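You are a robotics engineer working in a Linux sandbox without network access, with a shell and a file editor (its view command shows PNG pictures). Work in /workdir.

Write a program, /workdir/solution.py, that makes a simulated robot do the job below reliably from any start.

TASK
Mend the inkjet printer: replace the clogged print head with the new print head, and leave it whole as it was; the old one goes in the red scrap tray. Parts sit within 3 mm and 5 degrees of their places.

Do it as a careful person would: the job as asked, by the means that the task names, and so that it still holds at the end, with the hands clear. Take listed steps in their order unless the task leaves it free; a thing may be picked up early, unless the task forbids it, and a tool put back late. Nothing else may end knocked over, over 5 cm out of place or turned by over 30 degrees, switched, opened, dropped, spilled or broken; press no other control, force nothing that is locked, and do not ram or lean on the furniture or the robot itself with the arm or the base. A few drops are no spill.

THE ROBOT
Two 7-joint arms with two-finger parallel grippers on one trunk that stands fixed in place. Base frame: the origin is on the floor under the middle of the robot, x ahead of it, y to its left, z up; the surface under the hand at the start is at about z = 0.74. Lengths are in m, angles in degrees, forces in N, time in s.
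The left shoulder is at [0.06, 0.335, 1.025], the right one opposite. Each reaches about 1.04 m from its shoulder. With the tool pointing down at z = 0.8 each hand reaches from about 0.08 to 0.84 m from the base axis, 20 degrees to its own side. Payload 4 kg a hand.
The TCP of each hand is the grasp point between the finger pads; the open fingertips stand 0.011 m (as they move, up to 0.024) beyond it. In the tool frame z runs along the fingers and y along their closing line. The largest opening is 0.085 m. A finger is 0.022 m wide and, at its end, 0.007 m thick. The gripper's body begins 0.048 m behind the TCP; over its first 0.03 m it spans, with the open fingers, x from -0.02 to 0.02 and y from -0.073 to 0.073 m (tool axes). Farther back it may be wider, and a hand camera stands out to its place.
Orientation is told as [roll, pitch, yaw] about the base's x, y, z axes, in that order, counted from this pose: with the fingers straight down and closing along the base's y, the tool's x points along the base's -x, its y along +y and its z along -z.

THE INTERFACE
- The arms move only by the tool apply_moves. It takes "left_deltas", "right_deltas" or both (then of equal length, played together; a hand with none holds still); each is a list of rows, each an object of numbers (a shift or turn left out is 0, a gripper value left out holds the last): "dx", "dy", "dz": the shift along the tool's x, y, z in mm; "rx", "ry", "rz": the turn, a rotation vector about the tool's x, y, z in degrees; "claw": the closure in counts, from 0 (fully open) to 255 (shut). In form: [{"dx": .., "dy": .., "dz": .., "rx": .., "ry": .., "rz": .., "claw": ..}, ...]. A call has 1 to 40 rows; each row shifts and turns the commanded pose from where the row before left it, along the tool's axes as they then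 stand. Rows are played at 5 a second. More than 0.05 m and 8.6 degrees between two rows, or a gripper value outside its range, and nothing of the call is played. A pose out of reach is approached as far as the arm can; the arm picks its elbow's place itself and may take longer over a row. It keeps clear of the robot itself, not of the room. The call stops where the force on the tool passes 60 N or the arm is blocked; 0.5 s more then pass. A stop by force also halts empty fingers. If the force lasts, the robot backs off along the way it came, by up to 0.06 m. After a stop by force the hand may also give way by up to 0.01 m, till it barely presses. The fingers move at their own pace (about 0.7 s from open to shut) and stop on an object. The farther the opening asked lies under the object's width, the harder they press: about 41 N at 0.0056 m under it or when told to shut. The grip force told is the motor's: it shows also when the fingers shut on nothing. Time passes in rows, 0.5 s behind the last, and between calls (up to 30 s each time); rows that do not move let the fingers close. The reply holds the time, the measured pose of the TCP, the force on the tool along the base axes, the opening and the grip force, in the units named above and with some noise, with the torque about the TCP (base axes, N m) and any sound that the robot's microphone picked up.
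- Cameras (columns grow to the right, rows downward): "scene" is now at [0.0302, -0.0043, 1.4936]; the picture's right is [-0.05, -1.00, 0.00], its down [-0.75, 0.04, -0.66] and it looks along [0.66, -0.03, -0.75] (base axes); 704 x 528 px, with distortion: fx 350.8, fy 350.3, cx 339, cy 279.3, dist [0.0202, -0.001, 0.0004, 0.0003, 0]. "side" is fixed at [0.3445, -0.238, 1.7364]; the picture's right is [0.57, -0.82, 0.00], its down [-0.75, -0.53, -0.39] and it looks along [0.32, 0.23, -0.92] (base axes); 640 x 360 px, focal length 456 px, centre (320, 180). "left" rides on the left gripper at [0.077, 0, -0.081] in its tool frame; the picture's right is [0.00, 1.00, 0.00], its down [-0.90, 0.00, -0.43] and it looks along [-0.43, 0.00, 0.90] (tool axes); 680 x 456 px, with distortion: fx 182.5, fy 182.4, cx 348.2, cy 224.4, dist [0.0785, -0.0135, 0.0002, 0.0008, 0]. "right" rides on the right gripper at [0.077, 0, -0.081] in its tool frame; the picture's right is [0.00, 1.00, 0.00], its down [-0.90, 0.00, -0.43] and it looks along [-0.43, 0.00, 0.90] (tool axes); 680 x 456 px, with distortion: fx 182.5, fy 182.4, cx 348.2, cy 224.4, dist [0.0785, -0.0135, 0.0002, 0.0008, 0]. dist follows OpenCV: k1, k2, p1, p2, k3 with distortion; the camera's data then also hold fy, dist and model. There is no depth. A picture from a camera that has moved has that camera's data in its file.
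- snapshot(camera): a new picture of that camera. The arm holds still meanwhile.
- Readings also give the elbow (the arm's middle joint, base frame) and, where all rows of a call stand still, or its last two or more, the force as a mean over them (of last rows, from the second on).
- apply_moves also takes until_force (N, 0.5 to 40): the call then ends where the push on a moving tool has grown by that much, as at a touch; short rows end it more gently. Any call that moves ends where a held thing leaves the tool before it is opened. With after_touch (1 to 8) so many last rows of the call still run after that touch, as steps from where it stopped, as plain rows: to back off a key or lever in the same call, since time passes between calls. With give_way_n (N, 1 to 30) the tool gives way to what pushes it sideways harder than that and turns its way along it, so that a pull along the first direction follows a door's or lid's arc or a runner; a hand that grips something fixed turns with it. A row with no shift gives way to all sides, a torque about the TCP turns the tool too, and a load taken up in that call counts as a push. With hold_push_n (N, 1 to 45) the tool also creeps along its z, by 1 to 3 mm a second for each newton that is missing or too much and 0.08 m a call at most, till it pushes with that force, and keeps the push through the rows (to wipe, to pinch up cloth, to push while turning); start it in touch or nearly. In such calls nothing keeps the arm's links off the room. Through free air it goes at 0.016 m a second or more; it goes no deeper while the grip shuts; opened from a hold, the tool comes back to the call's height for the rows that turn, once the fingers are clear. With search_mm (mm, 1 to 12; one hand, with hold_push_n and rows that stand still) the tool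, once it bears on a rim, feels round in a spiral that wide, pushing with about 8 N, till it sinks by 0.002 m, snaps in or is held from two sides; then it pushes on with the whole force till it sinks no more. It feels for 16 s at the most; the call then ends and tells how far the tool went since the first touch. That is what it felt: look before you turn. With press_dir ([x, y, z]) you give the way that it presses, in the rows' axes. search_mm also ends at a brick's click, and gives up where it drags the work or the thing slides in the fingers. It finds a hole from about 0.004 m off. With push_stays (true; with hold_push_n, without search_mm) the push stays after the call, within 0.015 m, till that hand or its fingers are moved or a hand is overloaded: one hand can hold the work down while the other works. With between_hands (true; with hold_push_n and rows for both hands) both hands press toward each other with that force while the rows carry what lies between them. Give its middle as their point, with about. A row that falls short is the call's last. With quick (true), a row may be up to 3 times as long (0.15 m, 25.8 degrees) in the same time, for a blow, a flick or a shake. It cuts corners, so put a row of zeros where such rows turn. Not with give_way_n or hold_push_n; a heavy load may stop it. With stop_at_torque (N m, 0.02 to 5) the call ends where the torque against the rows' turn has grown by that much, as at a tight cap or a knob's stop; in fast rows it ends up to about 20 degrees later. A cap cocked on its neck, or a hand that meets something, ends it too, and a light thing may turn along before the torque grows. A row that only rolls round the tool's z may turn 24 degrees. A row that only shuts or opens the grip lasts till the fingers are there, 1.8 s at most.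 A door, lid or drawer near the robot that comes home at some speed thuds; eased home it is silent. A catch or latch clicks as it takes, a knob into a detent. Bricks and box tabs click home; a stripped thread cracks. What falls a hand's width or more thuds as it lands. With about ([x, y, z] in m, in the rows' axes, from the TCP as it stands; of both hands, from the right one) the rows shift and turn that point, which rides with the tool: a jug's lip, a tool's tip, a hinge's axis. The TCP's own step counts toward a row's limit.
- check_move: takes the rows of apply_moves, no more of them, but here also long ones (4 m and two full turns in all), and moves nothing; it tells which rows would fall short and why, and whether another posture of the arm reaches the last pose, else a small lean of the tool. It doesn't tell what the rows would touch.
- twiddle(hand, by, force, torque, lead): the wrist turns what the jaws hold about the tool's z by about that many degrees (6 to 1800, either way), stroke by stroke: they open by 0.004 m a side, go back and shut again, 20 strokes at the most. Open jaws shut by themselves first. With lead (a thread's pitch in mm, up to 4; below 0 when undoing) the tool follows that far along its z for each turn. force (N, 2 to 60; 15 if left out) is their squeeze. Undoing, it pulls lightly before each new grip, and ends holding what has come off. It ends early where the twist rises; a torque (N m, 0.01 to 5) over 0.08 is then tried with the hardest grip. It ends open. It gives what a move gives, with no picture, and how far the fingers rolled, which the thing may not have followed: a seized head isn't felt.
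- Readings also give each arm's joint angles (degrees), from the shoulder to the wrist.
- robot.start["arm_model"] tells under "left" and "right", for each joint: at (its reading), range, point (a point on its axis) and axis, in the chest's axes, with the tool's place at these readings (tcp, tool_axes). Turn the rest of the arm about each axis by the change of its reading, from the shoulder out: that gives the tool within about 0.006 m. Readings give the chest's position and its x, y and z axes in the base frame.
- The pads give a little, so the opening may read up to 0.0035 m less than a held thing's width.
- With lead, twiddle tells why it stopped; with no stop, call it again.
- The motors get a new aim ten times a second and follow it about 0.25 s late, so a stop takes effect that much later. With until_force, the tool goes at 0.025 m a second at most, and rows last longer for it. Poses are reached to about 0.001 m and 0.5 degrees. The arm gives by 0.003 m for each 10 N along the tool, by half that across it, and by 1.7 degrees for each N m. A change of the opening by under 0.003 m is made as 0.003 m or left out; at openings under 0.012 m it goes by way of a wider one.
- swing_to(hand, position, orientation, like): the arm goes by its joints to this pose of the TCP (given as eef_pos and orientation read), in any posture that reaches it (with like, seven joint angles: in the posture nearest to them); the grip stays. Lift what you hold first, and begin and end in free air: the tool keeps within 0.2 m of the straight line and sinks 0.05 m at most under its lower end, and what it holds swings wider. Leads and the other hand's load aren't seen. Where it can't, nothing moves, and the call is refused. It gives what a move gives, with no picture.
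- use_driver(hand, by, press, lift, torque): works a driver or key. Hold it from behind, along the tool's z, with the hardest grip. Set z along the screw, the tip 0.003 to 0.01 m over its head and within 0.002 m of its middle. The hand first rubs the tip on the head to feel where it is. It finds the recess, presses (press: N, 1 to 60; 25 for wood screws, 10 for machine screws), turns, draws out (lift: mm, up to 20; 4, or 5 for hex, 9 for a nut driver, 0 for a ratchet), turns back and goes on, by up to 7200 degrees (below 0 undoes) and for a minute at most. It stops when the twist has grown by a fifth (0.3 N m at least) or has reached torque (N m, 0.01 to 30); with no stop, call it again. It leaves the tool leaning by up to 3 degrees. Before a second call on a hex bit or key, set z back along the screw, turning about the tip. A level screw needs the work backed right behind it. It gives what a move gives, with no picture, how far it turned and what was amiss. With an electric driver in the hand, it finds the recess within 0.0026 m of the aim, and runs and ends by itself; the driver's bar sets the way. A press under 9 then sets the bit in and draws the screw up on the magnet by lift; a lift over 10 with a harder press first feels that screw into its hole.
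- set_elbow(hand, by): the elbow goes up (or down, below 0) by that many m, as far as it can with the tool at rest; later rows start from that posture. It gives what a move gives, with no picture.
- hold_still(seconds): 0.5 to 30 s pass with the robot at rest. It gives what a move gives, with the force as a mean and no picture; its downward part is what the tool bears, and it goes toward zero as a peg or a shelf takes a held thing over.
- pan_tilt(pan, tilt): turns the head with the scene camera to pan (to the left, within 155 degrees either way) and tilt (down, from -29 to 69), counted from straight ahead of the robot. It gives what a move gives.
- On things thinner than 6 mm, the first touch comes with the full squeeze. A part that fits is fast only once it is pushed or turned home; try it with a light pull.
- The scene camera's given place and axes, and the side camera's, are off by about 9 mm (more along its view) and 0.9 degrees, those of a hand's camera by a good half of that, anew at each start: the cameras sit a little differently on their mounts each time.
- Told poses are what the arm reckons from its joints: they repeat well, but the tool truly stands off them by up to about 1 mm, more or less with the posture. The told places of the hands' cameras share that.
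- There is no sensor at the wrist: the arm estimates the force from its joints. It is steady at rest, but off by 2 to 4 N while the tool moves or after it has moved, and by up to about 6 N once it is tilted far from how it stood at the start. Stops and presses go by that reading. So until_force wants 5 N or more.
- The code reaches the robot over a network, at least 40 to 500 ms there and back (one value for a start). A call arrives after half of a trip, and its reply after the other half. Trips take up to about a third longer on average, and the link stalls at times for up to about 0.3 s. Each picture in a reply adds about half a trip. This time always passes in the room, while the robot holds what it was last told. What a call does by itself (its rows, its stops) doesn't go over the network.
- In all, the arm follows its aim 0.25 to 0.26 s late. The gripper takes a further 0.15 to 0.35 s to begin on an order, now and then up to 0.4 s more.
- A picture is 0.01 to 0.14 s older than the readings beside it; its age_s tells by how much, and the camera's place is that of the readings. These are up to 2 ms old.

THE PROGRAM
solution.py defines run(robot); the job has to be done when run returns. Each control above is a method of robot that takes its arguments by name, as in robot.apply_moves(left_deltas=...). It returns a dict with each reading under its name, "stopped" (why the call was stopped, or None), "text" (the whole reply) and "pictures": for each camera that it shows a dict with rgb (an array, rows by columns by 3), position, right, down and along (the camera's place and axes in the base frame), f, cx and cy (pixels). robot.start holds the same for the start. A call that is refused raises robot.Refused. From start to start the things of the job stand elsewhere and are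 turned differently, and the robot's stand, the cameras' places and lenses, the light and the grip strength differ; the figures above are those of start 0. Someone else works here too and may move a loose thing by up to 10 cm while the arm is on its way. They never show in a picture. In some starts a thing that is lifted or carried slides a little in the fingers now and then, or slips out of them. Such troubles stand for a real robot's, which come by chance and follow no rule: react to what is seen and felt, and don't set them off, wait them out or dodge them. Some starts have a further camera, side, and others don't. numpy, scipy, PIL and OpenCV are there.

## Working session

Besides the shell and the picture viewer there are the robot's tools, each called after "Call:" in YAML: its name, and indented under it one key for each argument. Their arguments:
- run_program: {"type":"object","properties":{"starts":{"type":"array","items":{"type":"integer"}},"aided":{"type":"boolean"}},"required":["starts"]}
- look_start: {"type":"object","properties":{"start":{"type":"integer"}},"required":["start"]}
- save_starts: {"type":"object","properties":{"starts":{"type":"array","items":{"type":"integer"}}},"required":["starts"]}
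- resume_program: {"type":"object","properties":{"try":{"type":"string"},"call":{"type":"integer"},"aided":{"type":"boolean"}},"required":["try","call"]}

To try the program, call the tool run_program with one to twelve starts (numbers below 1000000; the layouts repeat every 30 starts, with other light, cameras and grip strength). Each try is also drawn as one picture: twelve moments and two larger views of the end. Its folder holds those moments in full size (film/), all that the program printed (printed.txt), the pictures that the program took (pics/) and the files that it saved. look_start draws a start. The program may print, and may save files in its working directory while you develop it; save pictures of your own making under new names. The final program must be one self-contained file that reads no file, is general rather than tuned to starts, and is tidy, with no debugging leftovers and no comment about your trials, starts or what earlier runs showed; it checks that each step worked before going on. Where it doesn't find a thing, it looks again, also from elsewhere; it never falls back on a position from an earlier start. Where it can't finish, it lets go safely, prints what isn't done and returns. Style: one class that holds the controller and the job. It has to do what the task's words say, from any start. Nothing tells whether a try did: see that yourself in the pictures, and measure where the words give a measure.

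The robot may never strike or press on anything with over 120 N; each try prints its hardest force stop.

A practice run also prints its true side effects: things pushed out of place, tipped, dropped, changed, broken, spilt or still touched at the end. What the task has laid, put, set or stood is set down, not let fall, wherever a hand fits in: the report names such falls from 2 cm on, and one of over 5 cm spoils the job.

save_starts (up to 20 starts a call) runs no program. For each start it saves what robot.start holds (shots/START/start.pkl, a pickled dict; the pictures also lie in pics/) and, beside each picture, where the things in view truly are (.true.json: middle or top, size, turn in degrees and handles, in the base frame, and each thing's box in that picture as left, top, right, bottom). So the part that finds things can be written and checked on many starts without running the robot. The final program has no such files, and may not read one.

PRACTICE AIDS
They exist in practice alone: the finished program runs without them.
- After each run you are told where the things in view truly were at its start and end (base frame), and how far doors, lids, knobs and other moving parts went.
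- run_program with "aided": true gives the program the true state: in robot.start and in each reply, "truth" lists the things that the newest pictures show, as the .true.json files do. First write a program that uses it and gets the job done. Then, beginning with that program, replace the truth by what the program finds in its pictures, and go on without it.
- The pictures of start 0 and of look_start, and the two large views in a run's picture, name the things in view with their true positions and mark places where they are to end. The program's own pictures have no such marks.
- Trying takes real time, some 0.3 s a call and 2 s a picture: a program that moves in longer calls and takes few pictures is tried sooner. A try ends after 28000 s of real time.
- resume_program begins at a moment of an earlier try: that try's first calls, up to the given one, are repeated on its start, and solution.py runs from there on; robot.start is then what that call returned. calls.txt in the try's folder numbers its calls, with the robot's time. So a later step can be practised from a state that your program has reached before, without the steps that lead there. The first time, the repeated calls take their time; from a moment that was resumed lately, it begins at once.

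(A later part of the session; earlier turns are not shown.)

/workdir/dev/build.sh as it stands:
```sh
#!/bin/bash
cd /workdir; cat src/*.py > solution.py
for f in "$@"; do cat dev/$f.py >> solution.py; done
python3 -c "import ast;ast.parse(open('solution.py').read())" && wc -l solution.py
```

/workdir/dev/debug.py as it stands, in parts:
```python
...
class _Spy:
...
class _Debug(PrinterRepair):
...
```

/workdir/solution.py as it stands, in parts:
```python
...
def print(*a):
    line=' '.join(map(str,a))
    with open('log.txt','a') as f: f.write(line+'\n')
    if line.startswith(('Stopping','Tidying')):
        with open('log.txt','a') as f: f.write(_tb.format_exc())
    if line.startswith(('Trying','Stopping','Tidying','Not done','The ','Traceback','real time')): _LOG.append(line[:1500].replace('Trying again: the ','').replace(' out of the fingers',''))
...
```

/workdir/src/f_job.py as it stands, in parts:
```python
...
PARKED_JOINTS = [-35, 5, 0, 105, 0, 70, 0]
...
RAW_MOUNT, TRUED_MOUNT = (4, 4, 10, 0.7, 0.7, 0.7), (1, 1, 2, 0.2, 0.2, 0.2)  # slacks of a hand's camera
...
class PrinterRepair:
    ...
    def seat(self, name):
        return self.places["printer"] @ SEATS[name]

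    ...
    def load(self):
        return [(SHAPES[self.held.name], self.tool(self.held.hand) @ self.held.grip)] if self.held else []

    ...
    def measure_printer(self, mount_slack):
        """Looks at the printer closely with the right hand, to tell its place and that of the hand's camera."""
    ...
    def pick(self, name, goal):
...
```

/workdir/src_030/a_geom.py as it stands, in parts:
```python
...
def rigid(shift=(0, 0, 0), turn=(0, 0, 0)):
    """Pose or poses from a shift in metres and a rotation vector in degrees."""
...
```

```bash
cd /workdir; grep -v "sighting\|twin\|fit share" runs/033_start13/log.txt | head -n 70 | cut -c1-210
```

```text
PICK new head printer right seating True w 8 gape 0.02 p[390.7, -56.1, 796.2] yaw -150.0 tilt 0.0 2.1 s
      #2 apply l 8 t 1159.5 [0.3576, 0.1252, 0.8944] [9.4, 19.7, 147.3] F [2.6, -2.4, 1.7] w 0.0684 j [149, -68, 70, 135, -103, -74, 104] e 1.19   
      #3 apply l 9 t 1161.9 [0.3385, 0.3243, 0.9611] [9.3, 5.6, -179.1] F [2.6, -1.3, 0.5] w 0.0684 j [115, -65, 54, 127, -129, -90, 106] e 1.2049   
      #4 apply l 10 t 1164.5 [0.3205, 0.5193, 1.0203] [0.2, -0.2, -145.2] F [2.0, -2.2, 1.0] w 0.0684 j [87, -55, 62, 109, -132, -100, 116] e 1.2681   
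      #5 swing l 0 t 1177.2 [0.32, 0.5196, 1.0204] [0.1, 0.0, -145.3] F [2.3, -1.3, -0.1] w 0.0684 j [-33, 4, 3, 108, 0, 69, 2] e 1.4451   
      #6 apply r 1 t 1178.4 [0.3176, -0.5179, 1.0219] [0.2, -0.1, 145.1] F [2.1, 0.8, -0.1] w 0.0272 j [-101, 26, -91, 106, 27, 76, -31] e 1.4051   
      #8 apply r 21 t 1183.5 [0.3904, -0.0557, 0.8564] [0.2, -0.1, -150.1] F [-0.3, 0.3, -2.3] w 0.0272 j [2, 46, -61, 104, 47, 60, -52] e 1.3219   
    look 001_right
  confirm new head
  confirmed new head: p[378.1, -22.6, 763.7] yaw 120.8 tilt 0.2
      #10 apply r 3 t 1186.1 [0.3923, -0.0469, 0.8555] [0.1, -0.1, -149.1] F [0.9, 0.7, -3.4] w 0.0272 j [4, 46, -60, 103, 47, 60, -52] e 1.3189   
      #11 apply r 20 t 1189.3 [0.3928, -0.0474, 0.8237] [0.1, 0.0, -149.1] F [1.3, -0.1, -1.3] w 0.0272 j [5, 49, -58, 105, 50, 56, -54] e 1.3041 {'until_force': 7} stopped in row 13 (right hand): the force on 
      #12 apply r 10 t 1190.6 [0.3911, -0.0467, 0.8202] [0.1, 0.0, -149.2] F [-1.7, -1.5, -0.2] w 0.0272 j [6, 49, -57, 105, 51, 56, -55] e 1.3031 {'until_force': 7} stopped in row 3 (right hand): the force on 
      #13 apply r 9 t 1192.5 [0.3919, -0.0473, 0.8086] [0.2, 0.1, -149.1] F [0.1, -1.3, -0.9] w 0.0272 j [6, 50, -56, 106, 52, 54, -55] e 1.299 {'until_force': 7} stopped in row 7 (right hand): the force on the
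      #14 apply r 5 t 1193.6 [0.3919, -0.0471, 0.8084] [0.2, 0.1, -149.4] F [-0.5, -2.2, -2.0] w 0.0272 j [6, 50, -56, 106, 52, 54, -56] e 1.299 {'until_force': 7} stopped in row 2 (right hand): the force on th
      #15 apply r 1 t 1194.4 [0.3919, -0.047, 0.8084] [0.2, 0.1, -149.4] F [-0.3, -2.3, -1.5] w 0.0272 j [6, 50, -56, 106, 52, 54, -56] e 1.299   
      #16 apply r 7 t 1196.4 [0.3923, -0.0463, 0.8684] [0.2, 0.1, -149.3] F [1.7, 0.1, -3.0] w 0.0272 j [3, 45, -61, 102, 45, 61, -51] e 1.3251   
Trying again: the fingers missed the new head.
      #17 apply r 1 t 1198.0 [0.3922, -0.0463, 0.8683] [0.2, 0.1, -149.3] F [1.7, 0.2, -2.9] w 0.0851 j [4, 45, -61, 102, 45, 61, -51] e 1.3251   
      #19 apply r 19 t 1202.9 [0.5567, -0.1927, 0.9394] [-0.2, -0.2, 91.2] F [-0.1, 1.6, -1.1] w 0.0851 j [-4, 37, -33, 81, 20, 68, -120] e 1.3628   
    look 002_right
      #22 apply r 18 t 1207.6 [0.5573, -0.1929, 0.9391] [0.2, -0.1, -164.3] F [1.0, 1.1, -1.4] w 0.0851 j [-14, 46, -58, 80, 39, 76, -29] e 1.3232   
    look 003_right
      #25 apply r 18 t 1212.2 [0.5559, -0.1912, 0.9393] [-0.1, 0.2, -59.0] F [1.1, -1.9, -2.0] w 0.0851 j [-20, 58, -81, 80, 56, 88, 64] e 1.2559   
    look 004_right
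  measured printer: p[535.7, -218.1, 739.6] yaw 6.3 tilt 0.1 mount p[-2.2, 2.8, 8.7] r[-0.2, 0.3, 0.4]
HUNT ('new head', array([ 0.37810388, -0.02258023,  0.76374258]))
      #27 apply r 1 t 1218.1 [0.5559, -0.1912, 0.9393] [0.0, 0.2, -59.0] F [1.2, -1.9, -2.0] w 0.0851 j [-20, 58, -81, 80, 56, 88, 64] e 1.2559   
      #29 apply r 27 t 1224.6 [0.3777, -0.0238, 0.8599] [0.1, -0.1, 119.7] F [1.0, -0.6, -3.5] w 0.0851 j [21, 36, -35, 102, 26, 50, -127] e 1.3679   
    look 005_right
      #32 apply r 18 t 1229.2 [0.3784, -0.0227, 0.8877] [0.3, 0.1, -135.7] F [1.4, 0.2, -0.2] w 0.0851 j [6, 44, -63, 100, 44, 64, -39] e 1.3289   
    look 006_right
      #35 apply r 18 t 1233.9 [0.378, -0.0225, 0.8603] [-0.2, 0.2, -30.5] F [0.1, 0.4, 0.4] w 0.0851 j [2, 62, -82, 101, 63, 78, 51] e 1.228   
    look 007_right
  found new head: p[378.1, -22.0, 763.8] yaw 120.3 tilt 0.6 41 s
PICK new head printer left seating False w 52 gape 0.02 p[375.5, -17.6, 765.3] yaw 120.4 tilt 15.4 1.9 s
      #38 apply r 28 t 1266.3 [0.3198, -0.5195, 1.0189] [-0.1, 0.2, 145.0] F [-0.2, 0.8, -2.9] w 0.0851 j [-101, 25, -89, 106, 26, 75, -30] e 1.408   
      #39 apply l 1 t 1267.5 [0.3198, 0.5196, 1.0205] [0.1, 0.0, -145.3] F [2.8, -0.5, 0.9] w 0.0724 j [-33, 4, 3, 108, 0, 69, 2] e 1.4451   
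      #41 apply l 23 t 1273.2 [0.3686, -0.0038, 0.8231] [0.5, 15.5, 120.6] F [2.7, 0.2, 2.2] w 0.0724 j [30, 32, -18, 118, 18, 17, -2] e 1.3841   
    look 008_left
  confirm new head
  confirmed new head: p[377.4, -22.5, 763.6] yaw 120.5 tilt 0.8
      #43 apply l 3 t 1275.6 [0.3668, -0.0034, 0.8231] [0.5, 15.5, 120.6] F [2.0, -0.5, 0.8] w 0.0724 j [31, 32, -18, 118, 18, 17, -2] e 1.384   
      #44 apply l 21 t 1280.4 [0.3745, -0.0183, 0.7644] [0.5, 15.5, 120.6] F [1.8, -1.7, 1.2] w 0.0724 j [37, 40, -12, 117, 20, 9, -5] e 1.3481 {'until_force': 7}  
      #45 apply l 3 t 1281.6 [0.3756, -0.0182, 0.7645] [0.5, 15.6, 120.6] F [1.2, -2.0, 1.0] w 0.0724 j [36, 40, -12, 117, 20, 9, -4] e 1.3482   
      #46 apply l 3 t 1282.8 [0.3744, -0.0181, 0.7655] [0.5, 15.6, 120.6] F [2.4, -2.5, 1.3] w 0.0724 j [37, 40, -12, 117, 20, 9, -5] e 1.349   
      #47 apply l 1 t 1284.7 [0.3741, -0.0175, 0.7657] [0.4, 16.0, 120.6] F [2.0, -3.2, 0.9] w 0.0532 j [37, 40, -11, 118, 20, 8, -5] e 1.3501   
    look 009_left
  grip known new head: p[377.4, -22.5, 763.6] yaw 120.5 tilt 0.8
  grip seen  new head: p[377.4, -22.2, 763.7] yaw 120.4 tilt 1.0 | vs ref 0.3 mm 0.3 deg
PUT new head printer
      #50 apply l 22 t 1293.4 [0.3437, -0.1333, 0.7796] [0.1, 15.5, 120.4] F [2.4, 0.7, 1.3] w 0.0532 j [51, 43, -11, 103, 20, 20, -17] e 1.334   
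    look 010_left
  grip known new head: p[347.0, -138.3, 777.5] yaw 120.4 tilt 0.2
  grip seen  new head: p[346.8, -138.4, 777.4] yaw 120.4 tilt 0.4 | vs ref 0.4 mm 0.1 deg
      #52 apply l 3 t 1296.1 [0.3427, -0.1335, 0.7793] [-0.2, 15.1, 119.9] F [1.9, -1.0, 0.4] w 0.0532 j [51, 43, -11, 103, 20, 21, -16] e 1.3331   
      #53 apply l 10 t 1298.2 [0.3425, -0.1338, 0.7658] [0.0, 15.3, 119.8] F [1.3, 0.4, 1.1] w 0.0532 j [52, 44, -10, 103, 21, 18, -17] e 1.3261 {'until_force': 6} stopped in row 8 (left hand): the force on the
      #54 apply l 5 t 1299.5 [0.3425, -0.134, 0.7655] [0.1, 15.7, 119.7] F [3.5, -2.3, 0.4] w 0.0532 j [51, 44, -10, 103, 21, 18, -17] e 1.3261 {'until_force': 6} stopped in row 3 (left hand): the force on the 
      #55 apply l 1 t 1301.0 [0.3425, -0.1341, 0.7655] [-0.1, 15.2, 119.7] F [3.6, -0.2, 0.9] w 0.0692 j [52, 45, -10, 103, 21, 19, -17] e 1.325   
      #56 apply l 7 t 1303.0 [0.3345, -0.1202, 0.8233] [-0.1, 15.3, 119.7] F [1.8, -2.9, 0.3] w 0.0688 j [49, 37, -14, 104, 19, 25, -15] e 1.362   
    look 011_left
  confirm new head
  confirmed new head: p[345.8, -139.2, 764.3] yaw 119.6 tilt 0.1
PICK new head printer right seating True w 8 gape 0.02 p[359.5, -163.4, 796.1] yaw -150.4 tilt 0.1 2.0 s
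      #59 apply l 27 t 1313.2 [0.319, 0.5205, 1.0202] [0.0, 0.1, -144.9] F [0.0, -1.4, 1.5] w 0.0692 j [-19, 4, 19, 108, -1, 68, 3] e 1.4449   
      #60 apply r 1 t 1315.0 [0.3195, -0.5196, 1.019] [-0.1, 0.2, 145.0] F [0.1, 1.4, -2.9] w 0.0279 j [-101, 25, -89, 106, 26, 75, -30] e 1.408   
      #62 apply r 18 t 1319.5 [0.3594, -0.1632, 0.8561] [0.2, 0.0, -150.5] F [0.7, -0.5, -2.4] w 0.0279 j [-15, 38, -64, 120, 46, 51, -47] e 1.359   
    look 012_right
  confirm new head
  confirmed new head: p[346.6, -138.8, 764.3] yaw 119.7 tilt 0.2
```

```bash
cd /workdir; rm -rf src_034; cp -r src src_034; dev/build.sh; md5sum solution.py; awk 'length>120' solution.py; python3 - <<'EOF'
import ast,re,collections
s=open('/workdir/solution.py').read(); t=ast.parse(s)
names=collections.Counter(re.findall(r'[A-Za-z_]\w*',s))
for n in ast.walk(t):
    if isinstance(n,(ast.FunctionDef,ast.ClassDef)) and names[n.name]<2: print('unused',n.name)
    if isinstance(n,ast.Name) and isinstance(n.ctx,ast.Store) and names[n.id]<2: print('unused var',n.id)
print([w for w in ('open(','pickle','truth','debug','log.txt','trial','start 6') if w in s])
EOF
grep -n "print(" solution.py
```

```text
1575 solution.py
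7d47ce39af964fc5f1ff661261e79b1f  solution.py
unused __init__
['trial']
1126:            print("The left camera could not be checked against the printer.")
1471:                print(f"Trying again: {setback}.")
1551:                    print("Not done: the printer is not back in its place.")
1555:                print(f"Tidying up was held up: {reason}.")
1556:        print("Not done: tidying up.")
1567:            print("The new head and both cartridges are seated, and the old head lies in the tray.")
1570:            print(f"Stopping: {reason}. Not done: {left}.")
```

Call:
run_program:
  starts: [91,65,66,67,68,69,70,71,72,73]

```text
start 91: the program ran to its end; ended at 1502 s after 898 calls; force stops 0; side effects: none; picture: runs/034_start91/film.png
truly, at the start (base frame, m): new print head middle [0.696, 0.09, 0.765], turned -49.0 degrees; black ink cartridge middle [0.621, -0.174, 0.85], turned -90.0 degrees; colour ink cartridge middle [0.621, -0.201, 0.85], turned -90.0 degrees; clogged print head middle [0.616, -0.19, 0.835], turned -90.0 degrees; scrap tray top [0.57, 0.105, 0.744], turned -90.0 degrees; red scrap tray middle [0.57, 0.105, 0.755], turned -90.0 degrees; inkjet printer middle [0.64, -0.19, 0.802], turned -90.0 degrees
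truly, at the end (base frame, m): new print head middle [0.696, 0.09, 0.765], turned -49.0 degrees; black ink cartridge middle [0.622, -0.179, 0.85], turned -92.0 degrees; colour ink cartridge middle [0.352, -0.365, 0.766], turned 60.0 degrees; clogged print head middle [0.616, -0.195, 0.835], turned -92.0 degrees; scrap tray top [0.57, 0.105, 0.744], turned -90.0 degrees; key cap middle [0.523, -0.611, 0.746], turned -116.0 degrees; key cap middle [0.527, -0.663, 0.746], turned -79.0 degrees; key cap middle [0.582, -0.612, 0.746], turned -125.0 degrees; key cap middle [0.578, -0.665, 0.746], turned -107.0 degrees; key cap middle [0.633, -0.612, 0.746], turned -59.0 degrees; key cap middle [0.632, -0.666, 0.746], turned -59.0 degrees
ft arm cannot reach there.
Trying again: the left arm cannot reach there.
Trying again: the left arm cannot reach there.
Trying again: the left arm cannot reach there.
Trying again: the left arm cannot reach there.
Trying again: the left arm cannot reach there.
Trying again: the left arm cannot reach there.
Trying again: the left arm cannot reach there.
Trying again: the left arm cannot reach there.
Trying again: the left arm cannot reach there.
Trying again: the left arm cannot reach there.
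Trying again: the left arm cannot reach there.
Trying again: the left arm cannot reach there.
Trying again: the left arm cannot reach there.
Trying again: the left arm cannot reach there.
Trying again: the left arm cannot reach there.
Trying again: the left arm cannot reach there.
Trying again: the left arm cannot reach there.
Trying again: the left arm cannot reach there.
Trying again: the left arm cannot reach there.
Trying again: the left arm cannot reach there.
Trying again: the left arm cannot reach there.
Trying again: the left arm cannot reach there.
Trying again: the left arm cannot reach there.
Trying again: the left arm cannot reach there.
Trying again: the left arm cannot reach there.
Trying again: the left arm cannot reach there.
Trying again: the left arm cannot reach there.
Trying again: the left arm cannot reach there.
Trying again: the left arm cannot reach there.
Trying again: the left arm cannot reach there.
Trying again: the left arm cannot reach there.
Trying again: the left arm cannot reach there.
Trying again: the left arm cannot reach there.
Trying again: the left arm cannot reach there.
Trying again: the left arm cannot reach there.
Trying again: the left arm cannot reach there.
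Trying again: the left arm cannot reach there.
Trying again: the left arm cannot reach there.
Trying again: the left arm cannot reach there.
Trying again: the left arm cannot reach there.
Trying again: the left arm cannot reach there.
Trying again: the left arm cannot reach there.
Trying again: the left arm cannot reach there.
Trying again: the left arm cannot reach there.
Trying again: the left arm cannot reach there.
Trying again: the left arm cannot reach there.
Trying again: the left arm cannot reach there.
Trying again: the left arm cannot reach there.
Stopping: the black cartridge could not be brought to the table. Not done: black cartridge to the table, old head to the tray, new head to the printer, black cartridge to the printer, colour cartridge to the printer.

start 65: the program ran to its end; ended at 795 s after 315 calls; force stops 0; side effects: none; picture: runs/034_start65/film.png
truly, at the start (base frame, m): new print head middle [0.757, 0.181, 0.765], turned 16.0 degrees; black ink cartridge middle [0.671, -0.074, 0.85], turned -90.0 degrees; colour ink cartridge middle [0.671, -0.101, 0.85], turned -90.0 degrees; clogged print head middle [0.666, -0.09, 0.835], turned -90.0 degrees; scrap tray top [0.62, 0.205, 0.744], turned -90.0 degrees; red scrap tray middle [0.62, 0.205, 0.755], turned -90.0 degrees; inkjet printer middle [0.69, -0.09, 0.802], turned -90.0 degrees
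truly, at the end (base frame, m): new print head middle [0.667, -0.097, 0.835], turned -92.0 degrees; black ink cartridge middle [0.673, -0.081, 0.85], turned -92.0 degrees; colour ink cartridge middle [0.672, -0.108, 0.85], turned -92.0 degrees; clogged print head middle [0.618, 0.204, 0.769], turned -164.0 degrees; scrap tray top [0.62, 0.205, 0.744], turned -90.0 degrees; key cap middle [0.573, -0.512, 0.746], turned -116.0 degrees; key cap middle [0.577, -0.563, 0.746], turned -79.0 degrees; key cap middle [0.628, -0.565, 0.746], turned -107.0 degrees; key cap middle [0.632, -0.512, 0.746], turned -125.0 degrees
The new head and both cartridges are seated, and the old head lies in the tray.

start 66: the program ran to its end; ended at 855 s after 348 calls; force stops 0; side effects: none; picture: runs/034_start66/film.png
truly, at the start (base frame, m): new print head middle [0.797, 0.048, 0.765], turned 118.0 degrees; black ink cartridge middle [0.671, -0.224, 0.85], turned -90.0 degrees; colour ink cartridge middle [0.671, -0.251, 0.85], turned -90.0 degrees; clogged print head middle [0.666, -0.24, 0.835], turned -90.0 degrees; scrap tray top [0.62, 0.055, 0.744], turned -90.0 degrees; red scrap tray middle [0.62, 0.055, 0.755], turned -90.0 degrees; inkjet printer middle [0.69, -0.24, 0.802], turned -90.0 degrees
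truly, at the end (base frame, m): new print head middle [0.665, -0.241, 0.835], turned -91.0 degrees; black ink cartridge middle [0.671, -0.225, 0.85], turned -91.0 degrees; colour ink cartridge middle [0.67, -0.253, 0.85], turned -91.0 degrees; clogged print head middle [0.622, 0.058, 0.769], turned -30.0 degrees; scrap tray top [0.62, 0.055, 0.744], turned -90.0 degrees; key cap middle [0.573, -0.661, 0.746], turned -116.0 degrees; key cap middle [0.577, -0.713, 0.746], turned -79.0 degrees; key cap middle [0.632, -0.662, 0.746], turned -125.0 degrees
Trying again: the new head slipped out of the fingers.
Trying again: the colour cartridge slipped out of the fingers.
The new head and both cartridges are seated, and the old head lies in the tray.

start 67: the program ran to its end; ended at 687 s after 312 calls; force stops 0; side effects: none; picture: runs/034_start67/film.png
truly, at the start (base frame, m): new print head middle [0.785, 0.155, 0.765], turned -21.0 degrees; black ink cartridge middle [0.671, -0.124, 0.85], turned -90.0 degrees; colour ink cartridge middle [0.671, -0.151, 0.85], turned -90.0 degrees; clogged print head middle [0.666, -0.14, 0.835], turned -90.0 degrees; scrap tray top [0.62, 0.155, 0.744], turned -90.0 degrees; inkjet printer middle [0.69, -0.14, 0.802], turned -90.0 degrees; red scrap tray middle [0.62, 0.155, 0.755], turned -90.0 degrees
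truly, at the end (base frame, m): new print head middle [0.666, -0.142, 0.835], turned -91.0 degrees; black ink cartridge middle [0.672, -0.126, 0.85], turned -91.0 degrees; colour ink cartridge middle [0.671, -0.153, 0.85], turned -91.0 degrees; clogged print head middle [0.622, 0.155, 0.769], turned 135.0 degrees; scrap tray top [0.62, 0.155, 0.744], turned -90.0 degrees; key cap middle [0.573, -0.561, 0.746], turned -116.0 degrees; key cap middle [0.577, -0.613, 0.746], turned -79.0 degrees; key cap middle [0.632, -0.562, 0.746], turned -125.0 degrees; key cap middle [0.628, -0.615, 0.746], turned -107.0 degrees
The new head and both cartridges are seated, and the old head lies in the tray.

start 68: the program ran to its end; ended at 915 s after 383 calls; force stops 0; side effects: none; picture: runs/034_start68/film.png
truly, at the start (base frame, m): new print head middle [0.741, 0.202, 0.765], turned 49.0 degrees; black ink cartridge middle [0.621, -0.074, 0.85], turned -90.0 degrees; colour ink cartridge middle [0.621, -0.101, 0.85], turned -90.0 degrees; clogged print head middle [0.616, -0.09, 0.835], turned -90.0 degrees; scrap tray top [0.57, 0.205, 0.744], turned -90.0 degrees; inkjet printer middle [0.64, -0.09, 0.802], turned -90.0 degrees; red scrap tray middle [0.57, 0.205, 0.755], turned -90.0 degrees; key cap middle [0.523, -0.511, 0.746], turned -116.0 degrees; key cap middle [0.582, -0.512, 0.746], turned -125.0 degrees; key cap middle [0.633, -0.512, 0.746], turned -59.0 degrees
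truly, at the end (base frame, m): new print head middle [0.616, -0.096, 0.835], turned -92.0 degrees; black ink cartridge middle [0.622, -0.08, 0.85], turned -92.0 degrees; colour ink cartridge middle [0.62, -0.107, 0.85], turned -92.0 degrees; clogged print head middle [0.567, 0.209, 0.769], turned -45.0 degrees; scrap tray top [0.57, 0.205, 0.744], turned -90.0 degrees; key cap middle [0.523, -0.511, 0.746], turned -116.0 degrees; key cap middle [0.527, -0.563, 0.746], turned -79.0 degrees; key cap middle [0.578, -0.565, 0.746], turned -107.0 degrees; key cap middle [0.582, -0.512, 0.746], turned -125.0 degrees; key cap middle [0.633, -0.512, 0.746], turned -59.0 degrees; key cap middle [0.632, -0.566, 0.746], turned -59.0 degrees
Trying again: the colour cartridge slipped out of the fingers.
Trying again: the old head is not where it was.
The new head and both cartridges are seated, and the old head lies in the tray.

start 69: the program ran to its end; ended at 723 s after 313 calls; force stops 0; side effects: none; picture: runs/034_start69/film.png
truly, at the start (base frame, m): new print head middle [0.727, 0.091, 0.765], turned 149.0 degrees; black ink cartridge middle [0.621, -0.174, 0.85], turned -90.0 degrees; colour ink cartridge middle [0.621, -0.201, 0.85], turned -90.0 degrees; clogged print head middle [0.616, -0.19, 0.835], turned -90.0 degrees; scrap tray top [0.57, 0.105, 0.744], turned -90.0 degrees; red scrap tray middle [0.57, 0.105, 0.755], turned -90.0 degrees; inkjet printer middle [0.64, -0.19, 0.802], turned -90.0 degrees
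truly, at the end (base frame, m): new print head middle [0.614, -0.192, 0.835], turned -91.0 degrees; black ink cartridge middle [0.619, -0.176, 0.85], turned -90.0 degrees; colour ink cartridge middle [0.619, -0.203, 0.85], turned -90.0 degrees; clogged print head middle [0.569, 0.107, 0.769], turned 0.0 degrees; scrap tray top [0.57, 0.105, 0.744], turned -90.0 degrees; key cap middle [0.523, -0.611, 0.746], turned -116.0 degrees; key cap middle [0.527, -0.663, 0.746], turned -79.0 degrees; key cap middle [0.582, -0.612, 0.746], turned -125.0 degrees; key cap middle [0.578, -0.665, 0.746], turned -107.0 degrees; key cap middle [0.633, -0.612, 0.746], turned -59.0 degrees; key cap middle [0.632, -0.666, 0.746], turned -59.0 degrees
Trying again: the colour cartridge slipped out of the fingers.
The new head and both cartridges are seated, and the old head lies in the tray.

start 70: the program ran to its end; ended at 689 s after 302 calls; force stops 0; side effects: none; picture: runs/034_start70/film.png
truly, at the start (base frame, m): new print head middle [0.774, 0.086, 0.765], turned -125.0 degrees; black ink cartridge middle [0.671, -0.224, 0.85], turned -90.0 degrees; colour ink cartridge middle [0.671, -0.251, 0.85], turned -90.0 degrees; clogged print head middle [0.666, -0.24, 0.835], turned -90.0 degrees; scrap tray top [0.62, 0.055, 0.744], turned -90.0 degrees; red scrap tray middle [0.62, 0.055, 0.755], turned -90.0 degrees; inkjet printer middle [0.69, -0.24, 0.802], turned -90.0 degrees
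truly, at the end (base frame, m): new print head middle [0.666, -0.24, 0.835], turned -91.0 degrees; black ink cartridge middle [0.672, -0.224, 0.85], turned -90.0 degrees; colour ink cartridge middle [0.671, -0.251, 0.85], turned -90.0 degrees; clogged print head middle [0.62, 0.056, 0.769], turned -30.0 degrees; scrap tray top [0.62, 0.055, 0.744], turned -90.0 degrees; key cap middle [0.573, -0.661, 0.746], turned -116.0 degrees; key cap middle [0.577, -0.713, 0.746], turned -79.0 degrees; key cap middle [0.632, -0.662, 0.746], turned -125.0 degrees
Trying again: the black cartridge slipped out of the fingers.
The new head and both cartridges are seated, and the old head lies in the tray.

start 71: the program ran to its end; ended at 772 s after 313 calls; force stops 0; side effects: none; picture: runs/034_start71/film.png
truly, at the start (base frame, m): new print head middle [0.716, 0.195, 0.765], turned -43.0 degrees; black ink cartridge middle [0.621, -0.074, 0.85], turned -90.0 degrees; colour ink cartridge middle [0.621, -0.101, 0.85], turned -90.0 degrees; clogged print head middle [0.616, -0.09, 0.835], turned -90.0 degrees; scrap tray top [0.57, 0.205, 0.744], turned -90.0 degrees; red scrap tray middle [0.57, 0.205, 0.755], turned -90.0 degrees; inkjet printer middle [0.64, -0.09, 0.802], turned -90.0 degrees; leaflet middle [0.905, 0.202, 0.873], turned -87.0 degrees
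truly, at the end (base frame, m): new print head middle [0.614, -0.096, 0.835], turned -91.0 degrees; black ink cartridge middle [0.62, -0.079, 0.85], turned -91.0 degrees; colour ink cartridge middle [0.619, -0.107, 0.85], turned -92.0 degrees; clogged print head middle [0.57, 0.205, 0.769], turned 179.0 degrees; scrap tray top [0.57, 0.205, 0.744], turned -90.0 degrees; key cap middle [0.523, -0.511, 0.746], turned -116.0 degrees; key cap middle [0.527, -0.563, 0.746], turned -79.0 degrees; key cap middle [0.578, -0.565, 0.746], turned -107.0 degrees; key cap middle [0.582, -0.512, 0.746], turned -125.0 degrees; key cap middle [0.633, -0.512, 0.746], turned -59.0 degrees; key cap middle [0.632, -0.566, 0.746], turned -59.0 degrees
The new head and both cartridges are seated, and the old head lies in the tray.

start 72: the program ran to its end; ended at 768 s after 344 calls; force stops 0; side effects: none; picture: runs/034_start72/film.png
truly, at the start (base frame, m): new print head middle [0.721, 0.142, 0.765], turned -72.0 degrees; black ink cartridge middle [0.621, -0.124, 0.85], turned -90.0 degrees; colour ink cartridge middle [0.621, -0.151, 0.85], turned -90.0 degrees; clogged print head middle [0.616, -0.14, 0.835], turned -90.0 degrees; scrap tray top [0.57, 0.155, 0.744], turned -90.0 degrees; red scrap tray middle [0.57, 0.155, 0.755], turned -90.0 degrees; inkjet printer middle [0.64, -0.14, 0.802], turned -90.0 degrees
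truly, at the end (base frame, m): new print head middle [0.616, -0.144, 0.835], turned -91.0 degrees; black ink cartridge middle [0.621, -0.128, 0.85], turned -91.0 degrees; colour ink cartridge middle [0.621, -0.155, 0.85], turned -91.0 degrees; clogged print head middle [0.569, 0.159, 0.769], turned -30.0 degrees; scrap tray top [0.57, 0.155, 0.744], turned -90.0 degrees; key cap middle [0.523, -0.562, 0.746], turned -116.0 degrees; key cap middle [0.527, -0.613, 0.746], turned -79.0 degrees; key cap middle [0.582, -0.562, 0.746], turned -125.0 degrees; key cap middle [0.578, -0.615, 0.746], turned -107.0 degrees; key cap middle [0.632, -0.562, 0.746], turned -59.0 degrees; key cap middle [0.632, -0.617, 0.746], turned -59.0 degrees
Trying again: the fingers missed the colour cartridge.
The new head and both cartridges are seated, and the old head lies in the tray.

start 73: the program ran to its end; ended at 738 s after 308 calls; force stops 0; side effects: none; picture: runs/034_start73/film.png
truly, at the start (base frame, m): new print head middle [0.789, 0.153, 0.765], turned 16.0 degrees; black ink cartridge middle [0.671, -0.124, 0.85], turned -90.0 degrees; colour ink cartridge middle [0.671, -0.151, 0.85], turned -90.0 degrees; clogged print head middle [0.666, -0.14, 0.835], turned -90.0 degrees; scrap tray top [0.62, 0.155, 0.744], turned -90.0 degrees; inkjet printer middle [0.69, -0.14, 0.802], turned -90.0 degrees; red scrap tray middle [0.62, 0.155, 0.755], turned -90.0 degrees
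truly, at the end (base frame, m): new print head middle [0.667, -0.141, 0.835], turned -90.0 degrees; black ink cartridge middle [0.672, -0.125, 0.85], turned -90.0 degrees; colour ink cartridge middle [0.672, -0.152, 0.85], turned -90.0 degrees; clogged print head middle [0.619, 0.155, 0.769], turned -165.0 degrees; scrap tray top [0.62, 0.155, 0.744], turned -90.0 degrees; key cap middle [0.573, -0.561, 0.746], turned -116.0 degrees; key cap middle [0.577, -0.613, 0.746], turned -79.0 degrees; key cap middle [0.632, -0.562, 0.746], turned -125.0 degrees; key cap middle [0.628, -0.615, 0.746], turned -107.0 degrees
The new head and both cartridges are seated, and the old head lies in the tray.
```

```bash
cd /workdir; uniq -c runs/034_start91/printed.txt | cut -c1-200; ls runs/034_start91 runs/034_start91/pics | head -n 60; sed -n 40,200p runs/034_start91/calls.txt | awk '{printf "%s:%s:%s ", $1,$2,$4} END{print ""}'
```

```text
      1 Trying again: the colour cartridge slipped out of the fingers.
     60 Trying again: the left arm cannot reach there.
      1 Stopping: the black cartridge could not be brought to the table. Not done: black cartridge to the table, old head to the tray, new head to the printer, black cartridge to the printer, colour c
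runs/034_start91:
calls.txt
film
film.png
pics
printed.txt
solution.py

runs/034_start91/pics:
000_left.json
000_left.png
000_right.json
000_right.png
000_scene.json
000_scene.png
000_side.json
000_side.png
006_scene.json
006_scene.png
011_right.json
011_right.png
014_right.json
014_right.png
018_right.json
018_right.png
023_scene.json
023_scene.png
029_left.json
029_left.png
032_left.json
032_left.png
036_left.json
036_left.png
059_right.json
059_right.png
062_right.json
062_right.png
066_right.json
066_right.png
070_scene.json
070_scene.png
075_right.json
075_right.png
080_right.json
080_right.png
108_right.json
108_right.png
112_right.json
112_right.png
115_right.json
115_right.png
124_left.json
124_left.png
129_left.json
129_left.png
135_left.json
135_left.png
142_left.json
142_left.png
153_right.json
40:117.8:apply_moves 41:118.4:check_move 42:120.7:apply_moves 43:120.9:snapshot 44:121.4:check_move 45:125.7:apply_moves 46:125.9:snapshot 47:126.4:check_move 48:130.7:apply_moves 49:130.9:snapshot 50:138.0:check_move 51:143.5:apply_moves 52:143.7:snapshot 53:160.1:apply_moves 54:160.5:check_move 55:164.8:apply_moves 56:165.0:snapshot 57:166.8:apply_moves 58:171.7:apply_moves 59:173.7:apply_moves 60:173.9:snapshot 61:177.4:apply_moves 62:177.8:check_move 63:181.4:apply_moves 64:185.2:apply_moves 65:187.2:apply_moves 66:190.5:apply_moves 67:192.5:apply_moves 68:193.8:apply_moves 69:195.7:apply_moves 70:197.0:apply_moves 71:198.3:apply_moves 72:200.4:apply_moves 73:202.4:apply_moves 74:204.9:apply_moves 75:205.3:check_move 76:208.8:apply_moves 77:212.4:apply_moves 78:214.6:apply_moves 79:216.8:check_move 80:220.6:apply_moves 81:222.7:apply_moves 82:223.3:check_move 83:226.0:apply_moves 84:226.2:snapshot 85:226.6:check_move 86:231.1:apply_moves 87:231.4:snapshot 88:231.9:check_move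 89:236.2:apply_moves 90:236.4:snapshot 91:261.4:check_move 92:266.7:apply_moves 93:268.6:apply_moves 94:269.0:check_move 95:272.7:apply_moves 96:277.4:apply_moves 97:277.6:snapshot 98:280.5:apply_moves 99:281.8:apply_moves 100:286.5:apply_moves 101:288.5:apply_moves 102:288.8:snapshot 103:292.4:check_move 104:295.1:apply_moves 105:298.5:apply_moves 106:300.9:apply_moves 107:301.1:snapshot 108:303.7:apply_moves 109:306.1:apply_moves 110:307.5:apply_moves 111:308.9:apply_moves 112:310.9:apply_moves 113:311.1:snapshot 114:313.1:check_move 115:315.6:apply_moves 116:318.5:apply_moves 117:321.8:apply_moves 118:323.7:apply_moves 119:325.2:apply_moves 120:325.7:check_move 121:330.0:apply_moves 122:330.1:snapshot 123:331.9:apply_moves 124:336.8:apply_moves 125:338.1:apply_moves 126:340.1:apply_moves 127:340.3:snapshot 128:343.5:apply_moves 129:343.8:check_move 130:345.3:apply_moves 131:347.6:apply_moves 132:348.5:apply_moves 133:348.9:check_move 134:350.6:apply_moves 135:350.8:snapshot 136:356.1:apply_moves 137:358.1:apply_moves 138:358.3:snapshot 139:360.5:apply_moves 140:360.9:check_move 141:362.2:apply_moves 142:364.3:apply_moves 143:365.2:apply_moves 144:365.5:check_move 145:367.3:apply_moves 146:367.4:snapshot 147:372.8:apply_moves 148:374.8:apply_moves 149:375.0:snapshot 150:377.2:apply_moves 151:377.6:check_move 152:378.9:apply_moves 153:381.0:apply_moves 154:381.9:apply_moves 155:382.3:check_move 156:383.9:apply_moves 157:384.2:snapshot 158:386.0:apply_moves 159:387.3:apply_moves 160:392.3:apply_moves 161:393.6:apply_moves 162:395.7:apply_moves 163:395.8:snapshot 164:398.1:apply_moves 165:398.5:check_move 166:399.8:apply_moves 167:401.9:apply_moves 168:402.8:apply_moves 169:403.2:check_move 170:404.9:apply_moves 171:405.1:snapshot 172:410.4:apply_moves 173:411.6:apply_moves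 174:413.6:apply_moves 175:413.8:snapshot 176:416.0:apply_moves 177:416.4:check_move 178:417.7:apply_moves 179:420.0:apply_moves 180:420.8:apply_moves 181:421.2:check_move 182:422.9:apply_moves 183:423.1:snapshot 184:424.9:apply_moves 185:429.8:apply_moves 186:431.1:apply_moves 187:432.9:apply_moves 188:433.1:snapshot 189:435.3:apply_moves 190:435.7:check_move 191:437.0:apply_moves 192:439.1:apply_moves 193:440.0:apply_moves 194:440.4:check_move 195:442.1:apply_moves 196:442.2:snapshot 197:447.6:apply_moves 198:448.9:apply_moves 199:450.1:apply_moves 200:452.1:apply_moves 
```

View /workdir/runs/034_start91/film.png

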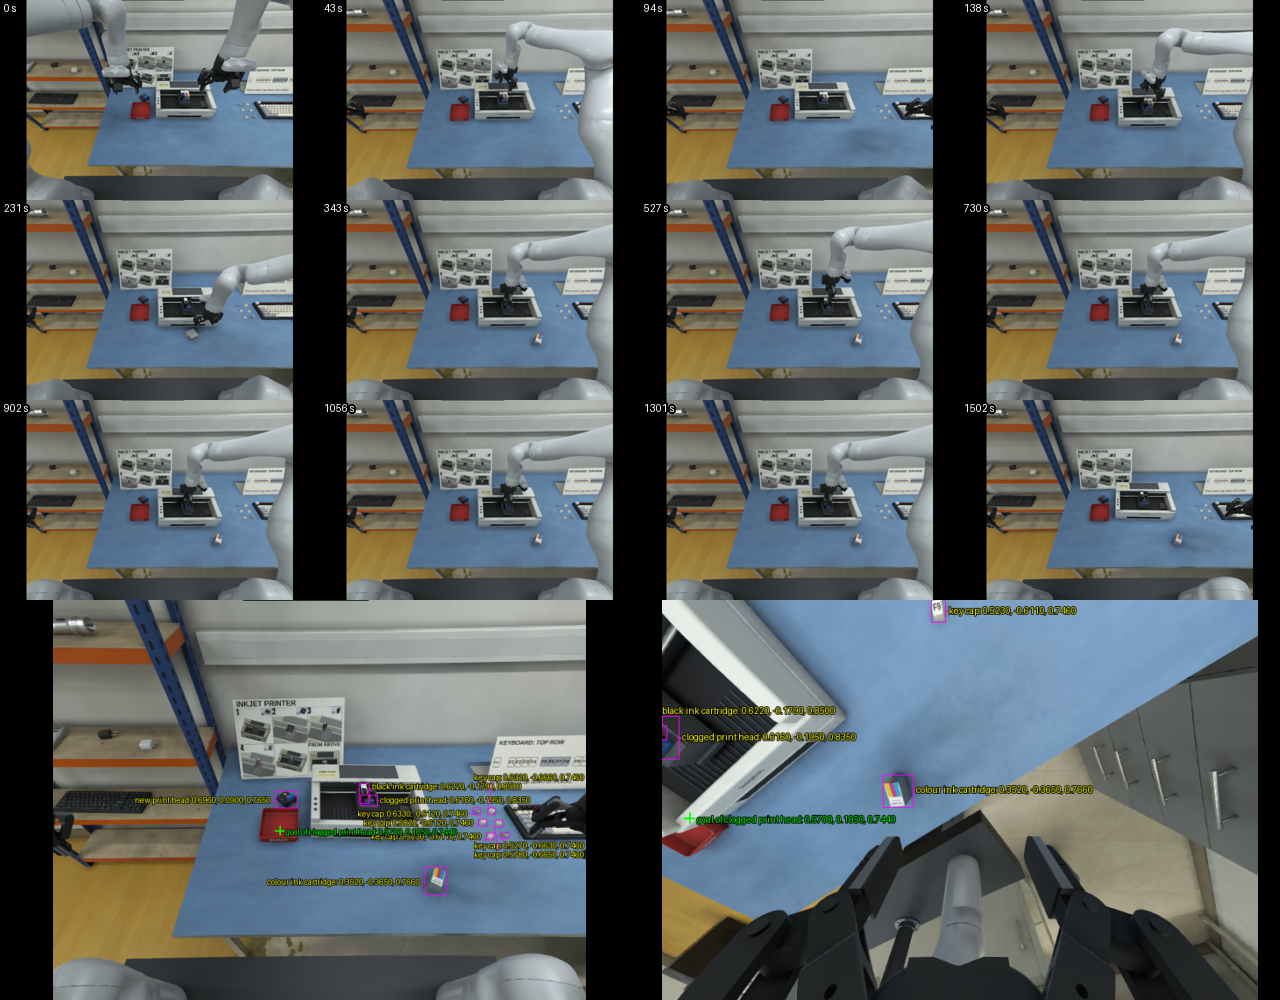

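```bash
cd /workdir; cat > dev/cont.py <<'EOF'


def run(robot):
    job=_Debug(_Spy(robot))
    for h in ("left","right"): _bi.print(h, robot.start[h+"_joint angles"], robot.start[h+"_eef_pos"], robot.start[h+"_orientation"], robot.start[h+"_elbow"])
    job.places={"printer":rigid((0.567,-0.209,0.74))}
    for n in ("old head","black cartridge"): job.places[n]=job.seat(n)
    job.places["colour cartridge"]=rigid((0.352,-0.365,0.766),(0,0,150))
    job.places["tray"]=rigid((0.57,0.105,0.74)); job.places["new head"]=rigid((0.696,0.09,0.765),(0,0,41))
    job.measure_printer(RAW_MOUNT)
    try: job.pick("black cartridge","table")
    except Setback as e: _bi.print(e)
    _bi.print(open('log.txt').read()[-2500:])
EOF
dev/build.sh debug cont
```

```text
1682 solution.py
```

Call:
resume_program:
  try: "034_start91"
  call: 118

```text
start 91: the program ran to its end; ended at 369 s after 21 calls; force stops 0; side effects: inkjet was pushed out of place; picture: runs/035_start91/film.png
truly, at the start (base frame, m): new print head middle [0.696, 0.09, 0.765], turned -49.0 degrees; black ink cartridge middle [0.621, -0.174, 0.85], turned -90.0 degrees; colour ink cartridge middle [0.621, -0.201, 0.85], turned -90.0 degrees; clogged print head middle [0.616, -0.19, 0.835], turned -90.0 degrees; scrap tray top [0.57, 0.105, 0.744], turned -90.0 degrees; red scrap tray middle [0.57, 0.105, 0.755], turned -90.0 degrees; inkjet printer middle [0.64, -0.19, 0.802], turned -90.0 degrees
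truly, at the end (base frame, m): new print head middle [0.696, 0.09, 0.765], turned -49.0 degrees; black ink cartridge middle [0.565, -0.195, 0.85], turned -90.0 degrees; colour ink cartridge middle [0.352, -0.365, 0.766], turned 60.0 degrees; clogged print head middle [0.559, -0.212, 0.835], turned -90.0 degrees; scrap tray top [0.57, 0.105, 0.744], turned -90.0 degrees; inkjet printer middle [0.583, -0.212, 0.802], turned -90.0 degrees; red scrap tray middle [0.57, 0.105, 0.755], turned -90.0 degrees
324.7 [0.3204, -0.5202, 1.0203] [0.1, 0.0, 145.1] F [-0.4, -0.2, -2.0] w 0.0848 j [-100, 18, -80, 106, 19, 72, -21] e 1.426   
      #3 apply r 18 t 329.7 [0.567, -0.2087, 0.9404] [0.1, -0.1, 89.0] F [0.3, 0.1, -0.7] w 0.0848 j [-10, 40, -42, 79, 27, 71, -125] e 1.3491   
    look 001_right
      #6 apply r 18 t 334.7 [0.5672, -0.2088, 0.9404] [0.2, 0.1, -166.1] F [0.0, 2.0, 0.8] w 0.0848 j [-18, 50, -66, 78, 45, 80, -33] e 1.301   
    look 002_right
      #9 apply r 18 t 339.7 [0.5673, -0.209, 0.9403] [0.2, 0.2, -61.4] F [-0.1, 0.6, 0.1] w 0.0848 j [-21, 61, -86, 78, 61, 92, 62] e 1.233   
    look 003_right
    fit share 0.77 mount p[3.1, -4.8, 9.3] r[0.1, 0.0, -0.1]
  measured printer: p[560.4, -212.6, 740.1] yaw 0.3 tilt 0.0 mount p[3.1, -4.8, 9.3] r[0.1, 0.0, -0.1]
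PICK black cartridge table right seating True w 53 gape 0.018 p[565.2, -196.5, 883.6] yaw 90.3 tilt 0.0 0.1 s
      #11 apply r 1 t 347.3 [0.5673, -0.209, 0.9403] [0.2, 0.2, -60.9] F [-0.2, 0.6, -0.2] w 0.0709 j [-21, 61, -86, 78, 61, 92, 63] e 1.233   
      #13 apply r 31 t 354.6 [0.5648, -0.1965, 0.9428] [0.2, 0.2, 90.3] F [-1.0, 0.8, -1.5] w 0.0709 j [-8, 40, -42, 78, 27, 72, -125] e 1.3491   
    look 004_right
  confirm black cartridge
    fit share 0.85 mount p[0.0, 0.0, 0.0] r[0.0, 0.0, 0.0]
  confirmed black cartridge: p[565.3, -196.4, 849.7] yaw 0.5 tilt 0.0
      #15 apply r 20 t 359.9 [0.5647, -0.1963, 0.883] [-0.2, 0.2, 90.4] F [-0.7, 0.0, -0.2] w 0.0709 j [-7, 44, -40, 84, 30, 63, -128] e 1.3321 {'until_force': 7}  
      #16 apply r 1 t 361.9 [0.5649, -0.1964, 0.8831] [-0.3, 0.2, 90.4] F [-0.2, 0.1, -0.2] w 0.0531 j [-7, 44, -40, 84, 30, 63, -128] e 1.3321   
    look 005_right
  grip known black cartridge: p[565.3, -196.4, 849.7] yaw 0.5 tilt 0.0
  grip seen  black cartridge: p[565.0, -195.3, 848.4] yaw 0.5 tilt 0.6 | vs ref 1.8 mm 0.6 deg
      #18 apply l 1 t 365.5 [0.3193, 0.5198, 1.0195] [-0.1, 0.0, -144.8] F [-0.5, -0.5, 1.6] w 0.0 j [-94, 46, -107, 106, -137, -90, 126] e 1.323   
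      CHECK left hand would fall short: row 24, 25, 26, 27, 28, 29 (row 24: joint 7 at its end (1 is at the shoulder); short by 0.006 m and 2.0 degrees; another posture of the arm reaches the last pose)
      #20 apply r 1 t 367.2 [0.5649, -0.1964, 0.8831] [-0.3, 0.2, 90.4] F [-0.2, 0.0, -0.2] w 0.0709 j [-7, 44, -40, 84, 30, 63, -128] e 1.3321   
      #21 apply r 7 t 369.2 [0.5645, -0.196, 0.9434] [-0.3, 0.2, 90.4] F [-0.3, 1.6, -1.8] w 0.0709 j [-8, 40, -42, 79, 27, 71, -125] e 1.3499
```

```bash
cd /workdir; python3 - <<'EOF'
import pickle,numpy as np
S=pickle.load(open('shots/0/start.pkl','rb'))
for h in('left','right'):
    m=S['arm_model'][h]; print(h,m['range'])
EOF
cat > dev/cont.py <<'EOF'


def run(robot):
    def sw(pos,yaw,like,ori=None):
        try:
            r=robot.swing_to(hand="left",position=pos,orientation=ori or [0,0,yaw],**({"like":like} if like else {}))
            _bi.print(pos,yaw,like,'->',r['t'],r['left_eef_pos'],r['left_joint angles'],r['stopped'],r['text'][:150].replace('\n',' ')); return True
        except robot.Refused as e:
            _bi.print(pos,yaw,like,'REFUSED',str(e)[:400]); return False
    _bi.print(robot.start['left_joint angles'])
    P=[0.32,0.52,1.02]
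    sw(P,-145,PARKED_JOINTS)
    sw([0.32,0.52,1.12],-145,PARKED_JOINTS)
    sw([0.40,0.45,1.2],-145,PARKED_JOINTS)
    sw(P,-145,PARKED_JOINTS)
EOF
dev/build.sh debug cont
```

```text
left [[-175.0, 175.0], [-126.0, 126.0], [-175.0, 175.0], [2.0, 145.0], [-175.0, 175.0], [-117.0, 117.0], [-175.0, 175.0]]
right [[-175.0, 175.0], [-126.0, 126.0], [-175.0, 175.0], [2.0, 145.0], [-175.0, 175.0], [-117.0, 117.0], [-175.0, 175.0]]
1684 solution.py
```

Call:
resume_program:
  try: "034_start91"
  call: 118

```text
start 91: the program ran to its end; ended at 343 s after 4 calls; force stops 0; side effects: inkjet was pushed out of place; picture: runs/036_start91/film.png
truly, at the start (base frame, m): new print head middle [0.696, 0.09, 0.765], turned -49.0 degrees; black ink cartridge middle [0.621, -0.174, 0.85], turned -90.0 degrees; colour ink cartridge middle [0.621, -0.201, 0.85], turned -90.0 degrees; clogged print head middle [0.616, -0.19, 0.835], turned -90.0 degrees; scrap tray top [0.57, 0.105, 0.744], turned -90.0 degrees; red scrap tray middle [0.57, 0.105, 0.755], turned -90.0 degrees; inkjet printer middle [0.64, -0.19, 0.802], turned -90.0 degrees
truly, at the end (base frame, m): new print head middle [0.696, 0.09, 0.765], turned -49.0 degrees; black ink cartridge middle [0.565, -0.195, 0.85], turned -90.0 degrees; colour ink cartridge middle [0.352, -0.365, 0.766], turned 60.0 degrees; clogged print head middle [0.559, -0.212, 0.835], turned -90.0 degrees; scrap tray top [0.57, 0.105, 0.744], turned -90.0 degrees; key cap middle [0.523, -0.611, 0.746], turned -116.0 degrees; key cap middle [0.527, -0.663, 0.746], turned -79.0 degrees; key cap middle [0.582, -0.612, 0.746], turned -125.0 degrees; key cap middle [0.578, -0.665, 0.746], turned -107.0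 degrees; key cap middle [0.633, -0.612, 0.746], turned -59.0 degrees; key cap middle [0.632, -0.666, 0.746], turned -59.0 degrees
[-94.5, 45.8, -107.0, 106.2, -136.6, -90.4, 125.9]
[0.32, 0.52, 1.02] -145 [-35, 5, 0, 105, 0, 70, 0] -> 335.7 [0.3204, 0.5199, 1.0199] [-37.4, 4.1, -0.9, 107.4, -0.2, 68.5, 1.4] None t: 335.7 left_eef_pos: [0.3204, 0.5199, 1.0199] left_orientation: [0.2, 0.0, -144.8] left_force: [-2.7, 0.8, 3.6] left_wrist_torque: [-0.09, -0.49, 0.
[0.32, 0.52, 1.12] -145 [-35, 5, 0, 105, 0, 70, 0] -> 337.5 [0.3193, 0.5205, 1.1204] [-36.8, 1.0, -0.1, 91.9, -0.2, 87.1, 1.6] None t: 337.5 left_eef_pos: [0.3193, 0.5205, 1.1204] left_orientation: [0.2, 0.1, -144.8] left_force: [-1.2, -0.2, 2.6] left_wrist_torque: [-0.01, -0.15, -
[0.4, 0.45, 1.2] -145 [-35, 5, 0, 105, 0, 70, 0] -> 339.9 [0.4001, 0.4494, 1.2001] [-3.8, 6.9, 19.0, 71.0, -2.3, 102.3, -13.0] None t: 339.9 left_eef_pos: [0.4001, 0.4494, 1.2001] left_orientation: [0.0, 0.2, -144.8] left_force: [-0.9, 1.9, 2.1] left_wrist_torque: [-0.42, -0.07, 0.
[0.32, 0.52, 1.02] -145 [-35, 5, 0, 105, 0, 70, 0] -> 342.5 [0.3198, 0.5204, 1.0199] [-34.3, 4.1, 2.4, 107.4, -0.2, 68.6, 1.4] None t: 342.5 left_eef_pos: [0.3198, 0.5204, 1.0199] left_orientation: [0.0, -0.1, -144.7] left_force: [-0.5, 0.2, 3.2] left_wrist_torque: [0.0, -0.12, 0.0
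```

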